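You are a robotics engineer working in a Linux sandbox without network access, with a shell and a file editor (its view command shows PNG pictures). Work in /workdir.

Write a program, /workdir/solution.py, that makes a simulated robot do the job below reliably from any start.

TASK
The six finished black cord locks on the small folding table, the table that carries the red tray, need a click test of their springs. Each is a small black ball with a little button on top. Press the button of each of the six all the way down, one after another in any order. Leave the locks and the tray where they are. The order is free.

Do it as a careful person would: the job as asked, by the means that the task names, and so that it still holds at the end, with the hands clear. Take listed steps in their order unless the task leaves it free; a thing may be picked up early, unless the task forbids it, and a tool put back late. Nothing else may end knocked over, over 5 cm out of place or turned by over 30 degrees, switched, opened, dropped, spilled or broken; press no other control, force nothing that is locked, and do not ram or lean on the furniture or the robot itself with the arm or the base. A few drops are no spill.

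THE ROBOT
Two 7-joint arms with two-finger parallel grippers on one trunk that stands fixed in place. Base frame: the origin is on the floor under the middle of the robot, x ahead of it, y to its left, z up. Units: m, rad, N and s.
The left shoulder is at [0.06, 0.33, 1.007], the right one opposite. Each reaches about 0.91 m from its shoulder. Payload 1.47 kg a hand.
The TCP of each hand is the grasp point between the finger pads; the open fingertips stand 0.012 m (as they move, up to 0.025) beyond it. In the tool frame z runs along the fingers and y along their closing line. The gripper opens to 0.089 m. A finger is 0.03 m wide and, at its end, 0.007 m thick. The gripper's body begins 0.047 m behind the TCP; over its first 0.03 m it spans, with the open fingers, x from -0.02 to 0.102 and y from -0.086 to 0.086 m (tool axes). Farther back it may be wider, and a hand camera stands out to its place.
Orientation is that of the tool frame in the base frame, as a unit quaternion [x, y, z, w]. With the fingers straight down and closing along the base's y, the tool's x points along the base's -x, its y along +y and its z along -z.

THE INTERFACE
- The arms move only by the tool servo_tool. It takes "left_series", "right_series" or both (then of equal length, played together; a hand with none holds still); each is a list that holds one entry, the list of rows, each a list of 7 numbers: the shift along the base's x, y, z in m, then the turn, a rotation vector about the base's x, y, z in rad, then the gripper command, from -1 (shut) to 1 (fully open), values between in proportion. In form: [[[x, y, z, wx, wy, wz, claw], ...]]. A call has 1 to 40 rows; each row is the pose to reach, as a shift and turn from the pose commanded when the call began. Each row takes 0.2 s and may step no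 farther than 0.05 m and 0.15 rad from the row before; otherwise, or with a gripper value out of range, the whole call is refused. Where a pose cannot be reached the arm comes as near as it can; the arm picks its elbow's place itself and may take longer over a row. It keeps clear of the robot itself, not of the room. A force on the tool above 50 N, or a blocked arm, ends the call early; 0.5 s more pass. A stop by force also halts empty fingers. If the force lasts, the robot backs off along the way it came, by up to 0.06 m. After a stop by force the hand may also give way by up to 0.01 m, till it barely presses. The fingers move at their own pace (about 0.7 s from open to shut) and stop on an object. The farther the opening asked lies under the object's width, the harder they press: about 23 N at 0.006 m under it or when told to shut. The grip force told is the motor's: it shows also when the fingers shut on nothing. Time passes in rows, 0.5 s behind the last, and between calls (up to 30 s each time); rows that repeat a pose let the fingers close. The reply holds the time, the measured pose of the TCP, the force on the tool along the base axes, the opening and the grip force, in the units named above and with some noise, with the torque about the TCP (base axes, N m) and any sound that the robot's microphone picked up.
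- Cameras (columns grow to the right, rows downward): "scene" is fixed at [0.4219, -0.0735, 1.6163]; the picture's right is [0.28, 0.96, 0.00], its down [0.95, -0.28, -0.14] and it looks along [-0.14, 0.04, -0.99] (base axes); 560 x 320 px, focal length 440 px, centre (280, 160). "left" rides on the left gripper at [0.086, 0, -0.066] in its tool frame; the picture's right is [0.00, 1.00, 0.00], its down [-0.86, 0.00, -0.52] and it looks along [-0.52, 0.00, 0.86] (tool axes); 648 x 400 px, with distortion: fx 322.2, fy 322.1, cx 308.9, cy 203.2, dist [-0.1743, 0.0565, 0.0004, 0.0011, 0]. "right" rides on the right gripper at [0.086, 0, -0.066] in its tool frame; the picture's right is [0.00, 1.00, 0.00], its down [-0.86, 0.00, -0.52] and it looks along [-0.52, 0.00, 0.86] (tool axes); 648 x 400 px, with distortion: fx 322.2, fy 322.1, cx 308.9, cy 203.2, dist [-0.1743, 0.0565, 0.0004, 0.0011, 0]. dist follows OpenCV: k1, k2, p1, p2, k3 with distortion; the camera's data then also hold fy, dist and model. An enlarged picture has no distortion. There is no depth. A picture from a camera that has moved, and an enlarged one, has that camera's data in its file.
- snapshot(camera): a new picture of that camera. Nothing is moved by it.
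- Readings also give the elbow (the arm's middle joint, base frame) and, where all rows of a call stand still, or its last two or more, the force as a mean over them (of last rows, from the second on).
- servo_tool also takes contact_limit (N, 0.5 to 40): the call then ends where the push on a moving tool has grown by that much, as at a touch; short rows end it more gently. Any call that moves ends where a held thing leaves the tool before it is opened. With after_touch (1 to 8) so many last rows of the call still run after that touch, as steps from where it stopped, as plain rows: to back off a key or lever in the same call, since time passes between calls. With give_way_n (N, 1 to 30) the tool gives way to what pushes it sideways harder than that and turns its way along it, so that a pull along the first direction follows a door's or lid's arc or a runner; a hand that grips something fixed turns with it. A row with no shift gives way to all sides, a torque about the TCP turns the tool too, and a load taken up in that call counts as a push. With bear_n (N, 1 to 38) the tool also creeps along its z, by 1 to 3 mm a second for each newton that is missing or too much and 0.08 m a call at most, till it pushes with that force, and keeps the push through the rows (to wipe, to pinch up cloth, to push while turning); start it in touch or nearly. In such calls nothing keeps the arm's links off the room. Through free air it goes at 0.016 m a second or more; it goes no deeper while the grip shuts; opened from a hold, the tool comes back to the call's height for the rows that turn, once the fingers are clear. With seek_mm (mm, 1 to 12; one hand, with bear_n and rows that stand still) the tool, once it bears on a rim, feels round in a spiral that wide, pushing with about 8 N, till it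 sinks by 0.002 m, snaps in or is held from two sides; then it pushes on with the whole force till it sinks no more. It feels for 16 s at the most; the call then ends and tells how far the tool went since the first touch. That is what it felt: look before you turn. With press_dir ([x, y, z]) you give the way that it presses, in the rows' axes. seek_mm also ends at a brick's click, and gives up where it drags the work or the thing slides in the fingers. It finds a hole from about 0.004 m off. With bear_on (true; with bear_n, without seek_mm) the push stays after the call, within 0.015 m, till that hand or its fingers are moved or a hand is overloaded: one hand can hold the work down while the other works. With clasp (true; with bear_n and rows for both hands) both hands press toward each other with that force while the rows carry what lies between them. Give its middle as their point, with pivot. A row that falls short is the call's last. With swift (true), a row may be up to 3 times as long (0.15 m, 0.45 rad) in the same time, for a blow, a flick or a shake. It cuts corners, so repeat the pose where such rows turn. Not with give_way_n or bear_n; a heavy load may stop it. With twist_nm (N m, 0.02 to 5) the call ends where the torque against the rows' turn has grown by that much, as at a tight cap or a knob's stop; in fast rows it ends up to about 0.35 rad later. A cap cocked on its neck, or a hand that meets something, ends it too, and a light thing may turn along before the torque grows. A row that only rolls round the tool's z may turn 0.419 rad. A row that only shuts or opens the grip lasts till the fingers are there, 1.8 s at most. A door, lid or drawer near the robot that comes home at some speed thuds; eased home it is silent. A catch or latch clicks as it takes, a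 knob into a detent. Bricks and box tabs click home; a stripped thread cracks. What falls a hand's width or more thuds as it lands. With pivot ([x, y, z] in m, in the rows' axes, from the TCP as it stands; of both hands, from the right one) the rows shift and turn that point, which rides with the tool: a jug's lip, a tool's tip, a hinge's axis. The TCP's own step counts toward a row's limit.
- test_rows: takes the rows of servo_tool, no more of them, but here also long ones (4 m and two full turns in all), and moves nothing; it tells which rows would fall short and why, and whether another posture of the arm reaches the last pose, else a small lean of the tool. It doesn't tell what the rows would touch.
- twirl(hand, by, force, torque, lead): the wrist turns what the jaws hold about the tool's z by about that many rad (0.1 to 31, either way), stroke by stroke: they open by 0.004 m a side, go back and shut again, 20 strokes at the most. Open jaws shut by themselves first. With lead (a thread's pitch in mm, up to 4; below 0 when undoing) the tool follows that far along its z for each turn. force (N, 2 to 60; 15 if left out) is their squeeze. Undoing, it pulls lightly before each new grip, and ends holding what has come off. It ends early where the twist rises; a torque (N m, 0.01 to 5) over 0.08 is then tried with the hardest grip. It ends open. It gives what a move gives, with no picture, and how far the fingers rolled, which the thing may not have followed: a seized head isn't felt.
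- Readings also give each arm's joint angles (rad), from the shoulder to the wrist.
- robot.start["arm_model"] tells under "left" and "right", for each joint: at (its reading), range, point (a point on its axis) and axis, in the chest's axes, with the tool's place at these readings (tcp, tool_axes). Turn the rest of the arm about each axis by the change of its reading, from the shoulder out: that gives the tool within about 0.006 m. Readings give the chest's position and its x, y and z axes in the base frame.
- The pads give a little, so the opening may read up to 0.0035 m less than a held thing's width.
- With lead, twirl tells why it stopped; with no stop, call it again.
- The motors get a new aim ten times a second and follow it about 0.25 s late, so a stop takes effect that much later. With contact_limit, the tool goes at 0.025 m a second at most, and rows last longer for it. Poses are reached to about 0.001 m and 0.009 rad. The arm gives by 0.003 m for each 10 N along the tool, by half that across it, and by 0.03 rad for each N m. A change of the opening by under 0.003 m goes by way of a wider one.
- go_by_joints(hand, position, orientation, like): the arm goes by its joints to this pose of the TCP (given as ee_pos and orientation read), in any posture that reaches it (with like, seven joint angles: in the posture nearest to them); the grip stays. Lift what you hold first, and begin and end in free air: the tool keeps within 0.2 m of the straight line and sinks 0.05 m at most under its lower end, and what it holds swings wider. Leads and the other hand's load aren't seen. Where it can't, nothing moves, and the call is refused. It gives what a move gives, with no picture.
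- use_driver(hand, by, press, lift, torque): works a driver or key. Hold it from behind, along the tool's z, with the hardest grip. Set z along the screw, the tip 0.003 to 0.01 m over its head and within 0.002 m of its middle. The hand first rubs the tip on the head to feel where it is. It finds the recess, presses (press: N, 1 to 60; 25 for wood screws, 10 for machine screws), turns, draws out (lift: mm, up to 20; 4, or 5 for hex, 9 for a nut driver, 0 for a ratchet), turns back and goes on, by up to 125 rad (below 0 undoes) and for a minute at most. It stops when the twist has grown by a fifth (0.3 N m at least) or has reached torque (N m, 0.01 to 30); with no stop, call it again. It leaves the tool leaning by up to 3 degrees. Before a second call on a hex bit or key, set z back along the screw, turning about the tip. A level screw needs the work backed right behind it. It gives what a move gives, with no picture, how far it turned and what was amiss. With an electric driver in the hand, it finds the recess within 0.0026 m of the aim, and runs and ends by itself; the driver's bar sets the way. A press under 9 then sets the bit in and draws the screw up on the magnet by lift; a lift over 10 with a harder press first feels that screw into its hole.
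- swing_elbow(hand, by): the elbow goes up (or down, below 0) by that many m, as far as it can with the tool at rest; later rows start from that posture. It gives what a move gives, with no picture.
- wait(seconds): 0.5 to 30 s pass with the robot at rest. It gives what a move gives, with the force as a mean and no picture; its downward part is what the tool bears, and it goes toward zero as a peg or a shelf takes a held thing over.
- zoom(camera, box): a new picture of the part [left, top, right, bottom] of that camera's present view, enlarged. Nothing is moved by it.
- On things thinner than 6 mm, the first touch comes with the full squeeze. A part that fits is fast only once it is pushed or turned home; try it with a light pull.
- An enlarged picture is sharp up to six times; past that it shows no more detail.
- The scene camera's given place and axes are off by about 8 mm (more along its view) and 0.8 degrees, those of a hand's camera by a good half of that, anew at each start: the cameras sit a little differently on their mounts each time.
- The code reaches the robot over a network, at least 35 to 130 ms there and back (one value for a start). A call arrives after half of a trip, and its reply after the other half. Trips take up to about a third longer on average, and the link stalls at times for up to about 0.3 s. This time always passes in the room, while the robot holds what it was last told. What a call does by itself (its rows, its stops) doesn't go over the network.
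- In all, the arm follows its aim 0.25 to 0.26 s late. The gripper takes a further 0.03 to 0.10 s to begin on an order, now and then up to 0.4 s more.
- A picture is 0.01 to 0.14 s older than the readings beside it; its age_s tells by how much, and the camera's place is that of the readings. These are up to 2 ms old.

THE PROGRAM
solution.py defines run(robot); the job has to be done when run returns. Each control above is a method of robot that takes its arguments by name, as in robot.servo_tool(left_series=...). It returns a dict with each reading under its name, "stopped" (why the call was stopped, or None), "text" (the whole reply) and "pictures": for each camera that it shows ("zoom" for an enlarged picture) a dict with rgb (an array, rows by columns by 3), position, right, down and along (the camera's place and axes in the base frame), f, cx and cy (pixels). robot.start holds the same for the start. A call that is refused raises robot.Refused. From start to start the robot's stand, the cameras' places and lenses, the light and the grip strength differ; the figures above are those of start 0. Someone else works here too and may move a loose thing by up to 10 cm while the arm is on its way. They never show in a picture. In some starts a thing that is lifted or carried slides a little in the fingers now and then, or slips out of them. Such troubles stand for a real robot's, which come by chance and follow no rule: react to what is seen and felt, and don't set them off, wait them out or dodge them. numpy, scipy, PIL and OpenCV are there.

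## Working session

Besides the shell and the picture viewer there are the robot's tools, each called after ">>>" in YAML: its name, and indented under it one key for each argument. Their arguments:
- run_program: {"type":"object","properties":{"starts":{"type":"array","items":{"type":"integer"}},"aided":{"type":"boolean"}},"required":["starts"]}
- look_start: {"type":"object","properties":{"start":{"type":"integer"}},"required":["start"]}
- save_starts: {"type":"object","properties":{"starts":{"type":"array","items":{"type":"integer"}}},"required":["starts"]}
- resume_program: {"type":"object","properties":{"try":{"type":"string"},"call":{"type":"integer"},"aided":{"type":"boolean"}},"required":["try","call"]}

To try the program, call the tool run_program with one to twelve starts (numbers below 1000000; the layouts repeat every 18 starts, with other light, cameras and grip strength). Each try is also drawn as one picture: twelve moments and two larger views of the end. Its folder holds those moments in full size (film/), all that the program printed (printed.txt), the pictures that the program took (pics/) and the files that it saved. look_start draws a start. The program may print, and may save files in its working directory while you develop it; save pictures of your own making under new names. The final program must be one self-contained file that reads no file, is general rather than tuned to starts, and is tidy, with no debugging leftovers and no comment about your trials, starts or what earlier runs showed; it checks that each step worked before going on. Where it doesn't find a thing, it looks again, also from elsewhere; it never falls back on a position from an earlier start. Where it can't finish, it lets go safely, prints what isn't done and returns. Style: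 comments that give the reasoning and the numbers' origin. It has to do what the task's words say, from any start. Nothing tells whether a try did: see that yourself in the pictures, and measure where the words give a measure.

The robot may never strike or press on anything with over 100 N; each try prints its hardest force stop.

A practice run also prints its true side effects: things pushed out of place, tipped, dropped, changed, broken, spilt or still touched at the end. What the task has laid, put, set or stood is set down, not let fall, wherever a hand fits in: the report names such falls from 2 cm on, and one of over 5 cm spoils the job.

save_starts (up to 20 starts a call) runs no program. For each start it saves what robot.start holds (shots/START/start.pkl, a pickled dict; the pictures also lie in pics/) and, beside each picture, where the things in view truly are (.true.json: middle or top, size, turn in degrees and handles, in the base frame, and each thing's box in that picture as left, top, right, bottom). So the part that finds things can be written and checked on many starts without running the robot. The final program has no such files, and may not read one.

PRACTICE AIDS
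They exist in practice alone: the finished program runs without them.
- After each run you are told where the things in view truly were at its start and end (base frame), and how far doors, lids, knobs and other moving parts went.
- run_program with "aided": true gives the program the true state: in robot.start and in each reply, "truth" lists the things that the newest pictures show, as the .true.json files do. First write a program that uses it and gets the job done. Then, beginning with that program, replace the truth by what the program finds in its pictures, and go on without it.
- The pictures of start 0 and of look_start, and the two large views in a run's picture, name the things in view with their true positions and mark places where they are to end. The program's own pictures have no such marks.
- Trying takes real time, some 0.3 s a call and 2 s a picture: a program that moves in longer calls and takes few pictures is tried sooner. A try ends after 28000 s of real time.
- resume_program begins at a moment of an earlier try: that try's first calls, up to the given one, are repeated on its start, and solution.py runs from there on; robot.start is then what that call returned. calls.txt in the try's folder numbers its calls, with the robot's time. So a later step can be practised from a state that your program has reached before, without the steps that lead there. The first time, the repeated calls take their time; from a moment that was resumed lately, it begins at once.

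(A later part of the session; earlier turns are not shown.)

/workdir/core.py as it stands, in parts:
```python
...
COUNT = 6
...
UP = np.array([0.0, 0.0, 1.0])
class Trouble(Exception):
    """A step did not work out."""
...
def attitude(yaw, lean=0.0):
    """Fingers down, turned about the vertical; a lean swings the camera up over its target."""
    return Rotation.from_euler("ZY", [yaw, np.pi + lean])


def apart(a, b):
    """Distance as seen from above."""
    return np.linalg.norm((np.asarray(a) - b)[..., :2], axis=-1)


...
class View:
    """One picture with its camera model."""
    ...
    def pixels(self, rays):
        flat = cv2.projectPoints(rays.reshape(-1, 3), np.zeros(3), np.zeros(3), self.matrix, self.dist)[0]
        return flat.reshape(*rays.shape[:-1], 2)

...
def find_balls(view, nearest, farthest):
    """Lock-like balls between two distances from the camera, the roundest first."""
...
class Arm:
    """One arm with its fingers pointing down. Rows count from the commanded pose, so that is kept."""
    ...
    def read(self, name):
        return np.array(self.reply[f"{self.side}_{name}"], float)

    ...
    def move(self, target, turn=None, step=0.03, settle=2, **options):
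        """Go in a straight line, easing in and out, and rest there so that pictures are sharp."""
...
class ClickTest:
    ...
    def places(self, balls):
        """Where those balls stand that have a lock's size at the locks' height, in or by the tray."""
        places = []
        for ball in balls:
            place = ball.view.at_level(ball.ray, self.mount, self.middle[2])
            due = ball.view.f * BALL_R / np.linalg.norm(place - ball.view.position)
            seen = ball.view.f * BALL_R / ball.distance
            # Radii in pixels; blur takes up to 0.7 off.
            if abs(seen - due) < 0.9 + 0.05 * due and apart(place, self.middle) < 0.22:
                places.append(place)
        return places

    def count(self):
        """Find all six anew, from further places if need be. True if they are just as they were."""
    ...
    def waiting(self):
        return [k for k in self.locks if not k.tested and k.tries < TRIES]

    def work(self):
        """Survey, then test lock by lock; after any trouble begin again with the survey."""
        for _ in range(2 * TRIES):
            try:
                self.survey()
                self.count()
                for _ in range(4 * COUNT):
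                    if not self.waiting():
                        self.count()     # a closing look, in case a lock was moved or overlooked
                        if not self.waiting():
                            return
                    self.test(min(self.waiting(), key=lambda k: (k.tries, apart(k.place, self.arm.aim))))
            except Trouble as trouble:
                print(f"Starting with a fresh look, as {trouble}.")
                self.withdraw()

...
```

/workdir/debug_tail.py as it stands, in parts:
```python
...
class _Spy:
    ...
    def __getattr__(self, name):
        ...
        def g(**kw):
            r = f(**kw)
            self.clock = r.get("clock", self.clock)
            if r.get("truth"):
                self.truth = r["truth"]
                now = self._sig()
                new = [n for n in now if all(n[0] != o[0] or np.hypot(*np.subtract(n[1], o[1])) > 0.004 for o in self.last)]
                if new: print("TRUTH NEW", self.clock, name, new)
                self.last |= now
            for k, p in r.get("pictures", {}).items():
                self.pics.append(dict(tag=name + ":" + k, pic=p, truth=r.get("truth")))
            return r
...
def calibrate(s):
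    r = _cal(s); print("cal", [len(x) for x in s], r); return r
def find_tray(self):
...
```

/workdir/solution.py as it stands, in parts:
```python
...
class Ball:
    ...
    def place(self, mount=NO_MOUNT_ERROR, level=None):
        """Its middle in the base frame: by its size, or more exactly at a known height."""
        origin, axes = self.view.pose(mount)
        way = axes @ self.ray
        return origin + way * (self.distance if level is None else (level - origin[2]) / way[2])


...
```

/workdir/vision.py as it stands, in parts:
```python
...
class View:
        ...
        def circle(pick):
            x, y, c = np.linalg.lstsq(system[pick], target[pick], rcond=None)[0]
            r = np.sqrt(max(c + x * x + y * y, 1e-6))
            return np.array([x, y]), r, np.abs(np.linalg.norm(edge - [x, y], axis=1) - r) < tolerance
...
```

```bash
cd /workdir; python3 - <<'EOF'
s=open('core.py').read()
def rep(a,b,n=1):
    global s
    assert s.count(a)==n,(a,s.count(a))
    s=s.replace(a,b)
rep('''            # Radii in pixels; blur takes up to 0.7 off.
            if abs(seen - due) < 0.9 + 0.05 * due and''','''            # Radii in pixels; blur and the tray's red sheen on a ball's edge take up to 1.5 off.
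            if abs(seen - due) < 1.5 + 0.08 * due and''')
rep('''                        if not self.waiting():
                            return
''','''                    if not self.waiting():
                        if len(self.locks) < COUNT:
                            raise Trouble(f"only {len(self.locks)} locks are to be seen")
                        return
''')
open('core.py','w').write(s)
EOF
cat > harness_tail.py <<'EOF'

# ---- practice-only harness: stands in for the co-worker
_SCEN = {0.5713: "wall", 0.5104: "tested_corner", 0.3451: "tray", 0.6254: "survey_tray", 0.5572: "late", 0.5217: "corner", 0.5229: "out", 0.5411: "blind", 0.6083: "corner2", 0.59: "late_tray"}
_look, _init, _tis = Arm.look, ClickTest.__init__, ClickTest.tray_in_scene
_G = dict(n=0, job=None)
def __init__(self, robot):
    _init(self, robot); _G["job"] = self
    x = robot.start["left_ee_pos"][0]
    _G["s"] = _SCEN[min(_SCEN, key=lambda k: abs(k - x))]; print("SCENARIO", _G["s"])
    _G["tray"] = np.array([t for t in robot.start["truth"] if t["name"] == "red tray"][0]["centre"])
ClickTest.__init__ = __init__
ClickTest.tray_in_scene = lambda self, p: None if _G["s"] == "blind" else _tis(self, p)
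_TY = np.radians(48)
def _tp(a, b):
    c = _G["tray"]
    return np.array([c[0] + a*np.cos(_TY) - b*np.sin(_TY), c[1] + a*np.sin(_TY) + b*np.cos(_TY), 0.672])
def _y(job, y):
    while y * np.sign(job.yaw) < -0.1: y += np.pi * np.sign(job.yaw)
    while y * np.sign(job.yaw) > 3.0: y -= np.pi * np.sign(job.yaw)
    return attitude(y)
def _carry(job, src, dst, yaw):
    a = job.arm; aim, turn = a.aim.copy(), a.turn
    src = np.append(src[:2], 0.672)
    a.claw = -0.36; a.move(src + 0.08*UP, attitude(job.yaw), settle=4); a.move(src + 0.021*UP, step=0.01)
    a.claw = -0.68; a.move(a.aim, settle=6); a.move(src + 0.10*UP, step=0.01)
    a.move(dst + 0.10*UP, _y(job, yaw))
    try: a.move(dst + 0.0215*UP, step=0.008, contact_limit=4)
    except Trouble: print("harness touched", a.aim)
    a.claw = -0.45; a.move(a.aim, settle=6); a.move(np.append(a.aim[:2], 0.78), step=0.008)
    a.claw = -1; a.move(a.aim, attitude(job.yaw)); a.move(aim, turn, settle=4); print("HARNESS moved", src, "to", dst)
def _drag(job, d):
    a = job.arm; aim, turn = a.aim.copy(), a.turn
    p = _tp(0.065, 0.01); u = _tp(1, 0) - _tp(0, 0)
    a.move(p + 0.10*UP, _y(job, _TY + np.pi/2)); a.move(p + 0.032*UP, step=0.01); a.move(a.aim + u*(0.028 + d), step=0.002)
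    a.move(a.aim - u*0.01, step=0.004); a.move(a.aim + 0.07*UP, step=0.01); a.move(aim, turn, settle=4); print("HARNESS dragged the tray")
def look(self):
    _G["n"] += 1; n, s, job = _G["n"], _G["s"], _G["job"]
    todo = [k for k in job.locks if not k.tested]; done = [k for k in job.locks if k.tested]
    near = lambda L: min(L, key=lambda k: apart(k.place, self.aim))
    far = lambda L: max(L, key=lambda k: apart(k.place, self.aim))
    if s == "wall" and n == 9: _carry(job, near(todo).place, _tp(0.02, 0.052), _TY + np.pi/2)
    if s == "tested_corner" and n == 10: _carry(job, far(done).place, _tp(0.075, -0.05), _TY + np.pi/2)
    if s == "tray" and n == 9: _drag(job, 0.07)
    if s == "survey_tray" and n == 3: _drag(job, 0.012)
    if s == "corner" and n == 8: _carry(job, far(todo).place, _tp(-0.075, 0.052), _TY + np.pi/2)
    if s == "corner2" and n == 8: _carry(job, far(todo).place, _tp(0.075, 0.052), _TY + np.pi/2)
    if s == "out" and n == 8: _carry(job, max(todo, key=lambda k: k.place[0]).place, _tp(0.02, -0.108) - 0.004*UP, _TY + np.pi/2)
    v = _look(self)
    if s == "late" and n == 9: _carry(job, near(todo).place, _tp(0.06, 0.0), 0.0)
    if s == "late_tray" and n == 9: _drag(job, 0.05)
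    return v
Arm.look = look
_p2 = ClickTest.press
def press(self, lock):
    print(lock.place.round(3), "yaw %.2f" % self.arm.turn.as_euler("ZYX")[0], end=" "); return _p2(self, lock)
ClickTest.press = press
EOF
sed -i 's/print("cal", \[len(x) for x in s\], r)/print("cal", [len(x) for x in s], r and (r[0]*1000).round(1), r and round(r[1], 4))/; s/if new: print("TRUTH NEW", self.clock, name, new)/pass/' debug_tail.py
cat core.py debug_tail.py harness_tail.py > solution.py; python3 -c "import solution"
```

```text
(no output)
```

>>> run_program:
  starts: [0,2,3,4,5]
  aided: true

```text
start 0: the program ran to its end; ended at 125 s after 66 calls; force stops 0; side effects: black lock was pushed out of place; picture: runs/007_start0/film.png
truly, at the start (base frame, m): captive push button middle [0.453, -0.068, 0.679], slid to -0.0 (shut 0.0, open 0.003); captive push button middle [0.426, -0.1, 0.679], slid to -0.0 (shut 0.0, open 0.003); captive push button middle [0.459, -0.101, 0.679], slid to -0.0 (shut 0.0, open 0.003); captive push button middle [0.419, -0.067, 0.679], slid to -0.0 (shut 0.0, open 0.003); captive push button middle [0.488, -0.066, 0.68], slid to -0.0 (shut 0.0, open 0.003); captive push button middle [0.453, -0.03, 0.679], slid to -0.0 (shut 0.0, open 0.003); cord lock middle [0.453, -0.03, 0.672], turned 162.0 degrees; cord lock middle [0.488, -0.066, 0.672], turned 178.0 degrees; red tray middle [0.454, -0.065, 0.685], turned 48.0 degrees; cord lock middle [0.453, -0.069, 0.672], turned -171.0 degrees; cord lock middle [0.419, -0.067, 0.672], turned 138.0 degrees; cord lock middle [0.459, -0.101, 0.672], turned 177.0 degrees; cord lock middle [0.426, -0.1, 0.672], turned 123.0 degrees; folding table middle [0.495, -0.021,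 0.33], turned 45.0 degrees
truly, at the end (base frame, m): captive push button middle [0.454, -0.067, 0.679], slid to -0.0 (shut 0.0, open 0.003); captive push button middle [0.429, -0.015, 0.679], slid to -0.0 (shut 0.0, open 0.003); captive push button middle [0.46, -0.1, 0.679], slid to -0.0 (shut 0.0, open 0.003); captive push button middle [0.419, -0.066, 0.679], slid to -0.0 (shut 0.0, open 0.003); captive push button middle [0.488, -0.066, 0.68], slid to -0.0 (shut 0.0, open 0.003); captive push button middle [0.454, -0.029, 0.679], slid to -0.0 (shut 0.0, open 0.003); red tray middle [0.454, -0.065, 0.685], turned 48.0 degrees; cord lock middle [0.454, -0.029, 0.672], turned 162.0 degrees; cord lock middle [0.419, -0.066, 0.672], turned 138.0 degrees; cord lock middle [0.454, -0.067, 0.672], turned -171.0 degrees; cord lock middle [0.429, -0.015, 0.672], turned 115.0 degrees; cord lock middle [0.488, -0.066, 0.672], turned 178.0 degrees; cord lock middle [0.46, -0.1, 0.672], turned 177.0 degrees; folding table middle [0.495, -0.021, 0.33], turned 45.0 degrees; kitchen scale middle [0.389, 0.544, 0.709], turned -135.0 degrees; kitchen scale tare button middle [0.289, 0.566, 0.719], slid to -0.0 (shut 0.0, open 0.002)
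truly, parts that move: captive push button slides from 0 (shut) to 3 (open) mm: -0 at the start, -0 to 3.4 on the way, -0 at the end; kitchen scale tare button slides from 0 (shut) to 2 (open) mm: -0 at the start, -0 to -0 on the way, -0 at the end
SCENARIO wall
tray [ 0.4596 -0.0683  0.6649]
cal [6, 6, 6, 6, 6] [-0.4 -4.4 -3.6  1.1  4.4  4.7] 0.6722
[ 0.454 -0.069  0.672] yaw 2.54 33.3 True z=0.7050 c=0 F=7.3 off=[ 0.8 -0.6] now=0.0034
[ 0.46  -0.102  0.672] yaw 2.54 43.6 True z=0.7050 c=0 F=7.6 off=[ 0.6 -1.1] now=0.0034
HARNESS moved [ 0.4268 -0.1008  0.672 ] to [ 0.4287 -0.0153  0.672 ]
Something has been moved; the locks were found anew.
[ 0.419 -0.068  0.672] yaw 3.14 83.2 True z=0.7051 c=0 F=7.5 off=[ 0.3 -0.7] now=0.0034
[ 0.453 -0.031  0.672] yaw 2.99 93.5 True z=0.7052 c=0 F=7.6 off=[-0.2 -1. ] now=0.0034
[ 0.43  -0.016  0.672] yaw 0.74 108.4 True z=0.7047 c=0 F=7.7 off=[ 0.1 -0.6] now=0.0034
[ 0.488 -0.067  0.672] yaw 2.54 122.2 True z=0.7050 c=0 F=7.7 off=[-0.2  0. ] now=0.0034
6 of 6 buttons pressed to the stop, each with a click.

start 2: the program ran to its end; ended at 120 s after 63 calls; force stops 0; side effects: neighbour tray was pushed out of place; neighbour tray was to be left alone; picture: runs/007_start2/film.png
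truly, at the start (base frame, m): captive push button middle [0.453, 0.002, 0.679], slid to -0.0 (shut 0.0, open 0.003); captive push button middle [0.426, -0.029, 0.679], slid to -0.0 (shut 0.0, open 0.003); captive push button middle [0.459, -0.03, 0.679], slid to -0.0 (shut 0.0, open 0.003); captive push button middle [0.419, 0.004, 0.679], slid to -0.0 (shut 0.0, open 0.003); captive push button middle [0.488, 0.004, 0.68], slid to -0.0 (shut 0.0, open 0.003); captive push button middle [0.453, 0.04, 0.679], slid to -0.0 (shut 0.0, open 0.003); cord lock middle [0.453, 0.04, 0.672], turned 162.0 degrees; cord lock middle [0.419, 0.004, 0.672], turned 138.0 degrees; cord lock middle [0.459, -0.03, 0.672], turned 177.0 degrees; red tray middle [0.454, 0.005, 0.685], turned 48.0 degrees; cord lock middle [0.453, 0.002, 0.672], turned -171.0 degrees; cord lock middle [0.426, -0.029, 0.672], turned 123.0 degrees; cord lock middle [0.488, 0.004, 0.672], turned 178.0 degrees; folding table middle [0.495, 0.049, 0.33], turned 45.0 degrees
truly, at the end (base frame, m): captive push button middle [0.5, 0.056, 0.68], slid to -0.0 (shut 0.0, open 0.003); captive push button middle [0.471, 0.024, 0.679], slid to -0.0 (shut 0.0, open 0.003); captive push button middle [0.505, 0.022, 0.68], slid to -0.0 (shut 0.0, open 0.003); captive push button middle [0.466, 0.058, 0.679], slid to -0.0 (shut 0.0, open 0.003); captive push button middle [0.534, 0.057, 0.68], slid to -0.0 (shut 0.0, open 0.003); captive push button middle [0.501, 0.094, 0.679], slid to -0.0 (shut 0.0, open 0.003); red tray middle [0.501, 0.059, 0.685], turned 46.0 degrees; cord lock middle [0.471, 0.024, 0.672], turned 122.0 degrees; cord lock middle [0.466, 0.058, 0.672], turned 137.0 degrees; cord lock middle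 [0.5, 0.056, 0.672], turned -173.0 degrees; cord lock middle [0.505, 0.022, 0.672], turned 175.0 degrees; cord lock middle [0.534, 0.057, 0.672], turned 175.0 degrees; cord lock middle [0.501, 0.094, 0.672], turned 159.0 degrees; folding table middle [0.495, 0.049, 0.33], turned 45.0 degrees
truly, parts that move: captive push button slides from 0 (shut) to 3 (open) mm: -0 at the start, -0 to 3.4 on the way, -0 at the end
SCENARIO tray
tray [0.4579 0.0213 0.6449]
cal [6, 6, 6, 6, 6] [ 0.9 -2.8  1.5 -1.2  7.2  0.8] 0.6734
[0.454 0.001 0.673] yaw -2.54 29.6 True z=0.7053 c=0 F=7.3 off=[ 1.  -1.6] now=0.0034
[ 0.46  -0.031  0.673] yaw -2.54 39.5 True z=0.7051 c=0 F=7.5 off=[ 1.  -0.5] now=0.0034
HARNESS dragged the tray
Something has been moved; the locks were found anew.
[0.471 0.024 0.673] yaw -2.54 83.0 True z=0.7052 c=0 F=6.9 off=[ 0.6 -1.1] now=0.0034
[0.465 0.057 0.673] yaw -2.54 93.0 True z=0.7051 c=0 F=7.4 off=[ 0.6 -1.6] now=0.0034
[0.501 0.094 0.673] yaw -2.54 102.9 True z=0.7052 c=0 F=7.6 off=[ 0.3 -0.7] now=0.0034
[0.534 0.056 0.673] yaw -1.04 115.8 True z=0.7052 c=0 F=7.4 off=[ 1.4 -0.3] now=0.0034
6 of 6 buttons pressed to the stop, each with a click.

start 3: the program ran to its end; ended at 119 s after 73 calls; force stops 0; side effects: none; picture: runs/007_start3/film.png
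truly, at the start (base frame, m): captive push button middle [0.453, -0.068, 0.679], slid to -0.0 (shut 0.0, open 0.003); captive push button middle [0.459, -0.101, 0.679], slid to -0.0 (shut 0.0, open 0.003); captive push button middle [0.488, -0.066, 0.68], slid to -0.0 (shut 0.0, open 0.003); captive push button middle [0.453, -0.03, 0.679], slid to -0.0 (shut 0.0, open 0.003); cord lock middle [0.453, -0.03, 0.672], turned 162.0 degrees; cord lock middle [0.488, -0.066, 0.672], turned 178.0 degrees; cord lock middle [0.459, -0.101, 0.672], turned 177.0 degrees; red tray middle [0.454, -0.065, 0.685], turned 48.0 degrees; cord lock middle [0.426, -0.1, 0.672], turned 123.0 degrees; cord lock middle [0.453, -0.069, 0.672], turned -171.0 degrees; cord lock middle [0.419, -0.067, 0.672], turned 138.0 degrees; folding table middle [0.495, -0.021, 0.33], turned 45.0 degrees
truly, at the end (base frame, m): captive push button middle [0.462, -0.058, 0.679], slid to -0.0 (shut 0.0, open 0.003); captive push button middle [0.435, -0.09, 0.679], slid to -0.0 (shut 0.0, open 0.003); captive push button middle [0.469, -0.091, 0.679], slid to -0.0 (shut 0.0, open 0.003); captive push button middle [0.428, -0.056, 0.679], slid to -0.0 (shut 0.0, open 0.003); captive push button middle [0.497, -0.057, 0.68], slid to -0.0 (shut 0.0, open 0.003); captive push button middle [0.463, -0.02, 0.679], slid to -0.0 (shut 0.0, open 0.003); red tray middle [0.463, -0.055, 0.685], turned 47.0 degrees; cord lock middle [0.428, -0.056, 0.672], turned 137.0 degrees; cord lock middle [0.462, -0.058, 0.672], turned -172.0 degrees; cord lock middle [0.463, -0.02, 0.672], turned 161.0 degrees; cord lock middle [0.435, -0.09, 0.672], turned 122.0 degrees; cord lock middle [0.469, -0.091, 0.672],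 turned 176.0 degrees; cord lock middle [0.497, -0.057, 0.672], turned 177.0 degrees; folding table middle [0.495, -0.021, 0.33], turned 45.0 degrees; kitchen scale middle [0.389, 0.544, 0.709], turned -135.0 degrees
truly, parts that move: captive push button slides from 0 (shut) to 3 (open) mm: -0 at the start, -0 to 3.4 on the way, -0 at the end
SCENARIO survey_tray
tray [ 0.4302 -0.0615  0.6475]
HARNESS dragged the tray
cal [6, 6, 6, 6, 6] None None
cal [6, 6, 6, 6, 6] [ 0.8 -0.4  2.   0.3  5.6  5.1] 0.6721
[ 0.462 -0.059  0.672] yaw 2.54 61.9 True z=0.7053 c=0 F=7.7 off=[ 1.6 -0.4] now=0.0034
[ 0.468 -0.092  0.672] yaw 2.54 71.7 True z=0.7051 c=0 F=7.1 off=[-0.9  0.3] now=0.0034
[ 0.435 -0.09   0.672] yaw 2.54 82.6 True z=0.7052 c=0 F=7.0 off=[0.6 0.1] now=0.0034
[ 0.428 -0.057  0.672] yaw 3.14 94.6 True z=0.7049 c=0 F=7.3 off=[ 0.5 -0.2] now=0.0034
[ 0.462 -0.021  0.672] yaw 2.99 105.5 True z=0.7054 c=0 F=7.3 off=[ 0.2 -0.3] now=0.0034
[ 0.497 -0.057  0.672] yaw 2.54 117.1 True z=0.7051 c=0 F=8.0 off=[1.3 0.9] now=0.0034
6 of 6 buttons pressed to the stop, each with a click.

start 4: the program ran to its end; ended at 144 s after 82 calls; force stops 0; side effects: black lock was pushed out of place; picture: runs/007_start4/film.png
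truly, at the start (base frame, m): captive push button middle [0.453, 0.073, 0.679], slid to -0.0 (shut 0.0, open 0.003); captive push button middle [0.488, 0.075, 0.68], slid to -0.0 (shut 0.0, open 0.003); captive push button middle [0.453, 0.111, 0.679], slid to -0.0 (shut 0.0, open 0.003); cord lock middle [0.459, 0.04, 0.672], turned 177.0 degrees; cord lock middle [0.453, 0.111, 0.672], turned 162.0 degrees; cord lock middle [0.488, 0.075, 0.672], turned 178.0 degrees; cord lock middle [0.426, 0.041, 0.672], turned 123.0 degrees; cord lock middle [0.453, 0.073, 0.672], turned -171.0 degrees; red tray middle [0.454, 0.076, 0.685], turned 48.0 degrees; cord lock middle [0.419, 0.075, 0.672], turned 138.0 degrees; kitchen scale middle [0.389, 0.686, 0.709], turned -135.0 degrees; folding table middle [0.495, 0.12, 0.33], turned 45.0 degrees
truly, at the end (base frame, m): captive push button middle [0.454, 0.073, 0.679], slid to -0.0 (shut 0.0, open 0.003); captive push button middle [0.494, 0.12, 0.679], slid to -0.0 (shut 0.0, open 0.003); captive push button middle [0.46, 0.04, 0.679], slid to -0.0 (shut 0.0, open 0.003); captive push button middle [0.419, 0.074, 0.679], slid to -0.0 (shut 0.0, open 0.003); captive push button middle [0.488, 0.075, 0.68], slid to -0.0 (shut 0.0, open 0.003); captive push button middle [0.453, 0.111, 0.679], slid to -0.0 (shut 0.0, open 0.003); red tray middle [0.454, 0.076, 0.685], turned 48.0 degrees; cord lock middle [0.453, 0.111, 0.672], turned 162.0 degrees; cord lock middle [0.454, 0.073, 0.672], turned -171.0 degrees; cord lock middle [0.419, 0.074, 0.672], turned 138.0 degrees; cord lock middle [0.488, 0.075, 0.672], turned 178.0 degrees; cord lock middle [0.494, 0.12, 0.672], turned 157.0 degrees; cord lock middle [0.46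, 0.04, 0.672], turned 177.0 degrees; folding table middle [0.495, 0.12, 0.33], turned 45.0 degrees
truly, parts that move: captive push button slides from 0 (shut) to 3 (open) mm: -0 at the start, -0 to 3.4 on the way, -0 at the end
SCENARIO late
tray [0.4524 0.0773 0.6509]
cal [6, 6, 6, 6, 6] [-0.7  0.2 -2.7  3.6  0.3  4.3] 0.6728
[0.454 0.072 0.673] yaw 2.54 32.3 True z=0.7050 c=0 F=7.2 off=[ 1.1 -1.5] now=0.0034
[0.46  0.039 0.673] yaw 2.54 42.5 True z=0.7052 c=0 F=7.4 off=[ 1.5 -0.5] now=0.0034
HARNESS moved [0.4265 0.0404 0.672 ] to [0.4941 0.1206 0.672 ]
[0.427 0.04  0.673] yaw 2.54 77.2 False z=0.6975 c=0 F=-0.1 off=[-32.4  -1. ] now=-0.0
Starting with a fresh look, as the lock at [0.427 0.04  0.673] gave no click and stop.
cal [6, 6, 6, 6, 6] [-1.4  0.1 -3.8  1.6  3.1  5. ] 0.6736
[0.453 0.11  0.674] yaw 3.14 107.5 True z=0.7052 c=0 F=7.1 off=[ 1.1 -1.8] now=0.0034
[0.419 0.073 0.674] yaw 3.14 118.9 True z=0.7050 c=0 F=7.3 off=[ 0.4 -0.9] now=0.0034
[0.488 0.074 0.674] yaw 2.54 131.3 True z=0.7053 c=0 F=7.6 off=[-0.3 -1.2] now=0.0034
[0.493 0.12  0.674] yaw 2.54 141.6 True z=0.7053 c=0 F=7.7 off=[1.1 0.4] now=0.0034
6 of 6 buttons pressed to the stop, each with a click.

start 5: the program ran to its end; ended at 124 s after 70 calls; force stops 0; side effects: black lock was pushed out of place; picture: runs/007_start5/film.png
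truly, at the start (base frame, m): captive push button middle [0.453, 0.002, 0.679], slid to -0.0 (shut 0.0, open 0.003); captive push button middle [0.426, -0.029, 0.679], slid to -0.0 (shut 0.0, open 0.003); captive push button middle [0.459, -0.03, 0.679], slid to -0.0 (shut 0.0, open 0.003); captive push button middle [0.419, 0.004, 0.679], slid to -0.0 (shut 0.0, open 0.003); captive push button middle [0.488, 0.004, 0.68], slid to -0.0 (shut 0.0, open 0.003); captive push button middle [0.453, 0.04, 0.679], slid to -0.0 (shut 0.0, open 0.003); cord lock middle [0.453, 0.04, 0.672], turned 162.0 degrees; cord lock middle [0.488, 0.004, 0.672], turned 178.0 degrees; red tray middle [0.454, 0.005, 0.685], turned 48.0 degrees; cord lock middle [0.453, 0.002, 0.672], turned -171.0 degrees; cord lock middle [0.419, 0.004, 0.672], turned 138.0 degrees; cord lock middle [0.459, -0.03, 0.672], turned 177.0 degrees; cord lock middle [0.426, -0.029, 0.672], turned 123.0 degrees; folding table middle [0.495, 0.049, 0.33], turned 45.0 degrees
truly, at the end (base frame, m): captive push button middle [0.454, 0.003, 0.679], slid to -0.0 (shut 0.0, open 0.003); captive push button middle [0.426, -0.028, 0.679], slid to -0.0 (shut 0.0, open 0.003); captive push button middle [0.46, -0.029, 0.679], slid to -0.0 (shut 0.0, open 0.003); captive push button middle [0.419, 0.005, 0.679], slid to -0.0 (shut 0.0, open 0.003); captive push button middle [0.489, 0.005, 0.68], slid to -0.0 (shut 0.0, open 0.003); captive push button middle [0.365, -0.016, 0.679], slid to -0.0 (shut 0.0, open 0.003); cord lock middle [0.419, 0.005, 0.672], turned 138.0 degrees; red tray middle [0.454, 0.006, 0.685], turned 48.0 degrees; cord lock middle [0.426, -0.028, 0.672], turned 123.0 degrees; cord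 lock middle [0.454, 0.003, 0.672], turned -171.0 degrees; cord lock middle [0.46, -0.029, 0.672], turned 177.0 degrees; cord lock middle [0.365, -0.016, 0.671], turned 152.0 degrees; cord lock middle [0.489, 0.005, 0.672], turned 178.0 degrees; folding table middle [0.495, 0.049, 0.33], turned 45.0 degrees; kitchen scale middle [0.389, 0.615, 0.709], turned -135.0 degrees; kitchen scale tare button middle [0.289, 0.637, 0.719], slid to -0.0 (shut 0.0, open 0.002)
truly, parts that move: captive push button slides from 0 (shut) to 3 (open) mm: -0 at the start, -0 to 3.4 on the way, -0 at the end; kitchen scale tare button slides from 0 (shut) to 2 (open) mm: -0 at the start, -0 to -0 on the way, -0 at the end
SCENARIO corner
tray [ 0.4528 -0.0029  0.6549]
cal [6, 6, 6, 6, 6] [-4.7  6.  -3.3  2.6  3.2  0.8] 0.6723
[0.453 0.003 0.672] yaw 2.54 30.0 True z=0.7052 c=0 F=7.2 off=[-0.7  1.4] now=0.0034
HARNESS moved [0.4532 0.0416 0.672 ] to [ 0.3652 -0.0159  0.672 ]
Something has been moved; the locks were found anew.
[0.419 0.005 0.672] yaw 3.14 69.8 True z=0.7049 c=0 F=7.2 off=[-0.4  1.4] now=0.0034
[ 0.426 -0.029  0.672] yaw 2.54 80.7 True z=0.7053 c=0 F=7.5 off=[-0.4  0.2] now=0.0034
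[ 0.459 -0.03   0.672] yaw 2.54 91.5 True z=0.7053 c=0 F=7.7 off=[-0.3  0.5] now=0.0034
[0.488 0.005 0.672] yaw 2.54 102.4 True z=0.7051 c=0 F=7.6 off=[0.  0.4] now=0.0034
[ 0.366 -0.015  0.672] yaw 0.29 117.9 True z=0.7048 c=0 F=7.0 off=[-0.1  1.4] now=0.0034
6 of 6 buttons pressed to the stop, each with a click.
```

```bash
cd /workdir; cat > t6.py <<'EOF'
import pickle, numpy as np, cv2
from PIL import Image
import core as C
tiles=[]
for d,ks in (('007_start2',(5,9)),('007_start0',(9,12)),('007_start5',(8,13))):
    log=[l for l in pickle.load(open(f'runs/{d}/log.pkl','rb')) if l['tag'].startswith('snapshot')]
    for k in ks:
        v=C.View(log[k]['pic']); im=log[k]['pic']['rgb'].copy()
        o,_=cv2.findContours(v.is_red,cv2.RETR_EXTERNAL,cv2.CHAIN_APPROX_NONE)
        cv2.drawContours(im,[max(o,key=cv2.contourArea)],-1,(0,255,0),1)
        for b in C.find_balls(v,0.11,0.5): cv2.circle(im,tuple(v.pixels(b.ray).round().astype(int).tolist()),3,(0,255,255),-1)
        tiles.append(im)
Image.fromarray(np.vstack([np.hstack(tiles[0::2]),np.hstack(tiles[1::2])])).resize((1458,600)).save('my/z.png')
EOF
python3 t6.py
```

```text
(no output)
```

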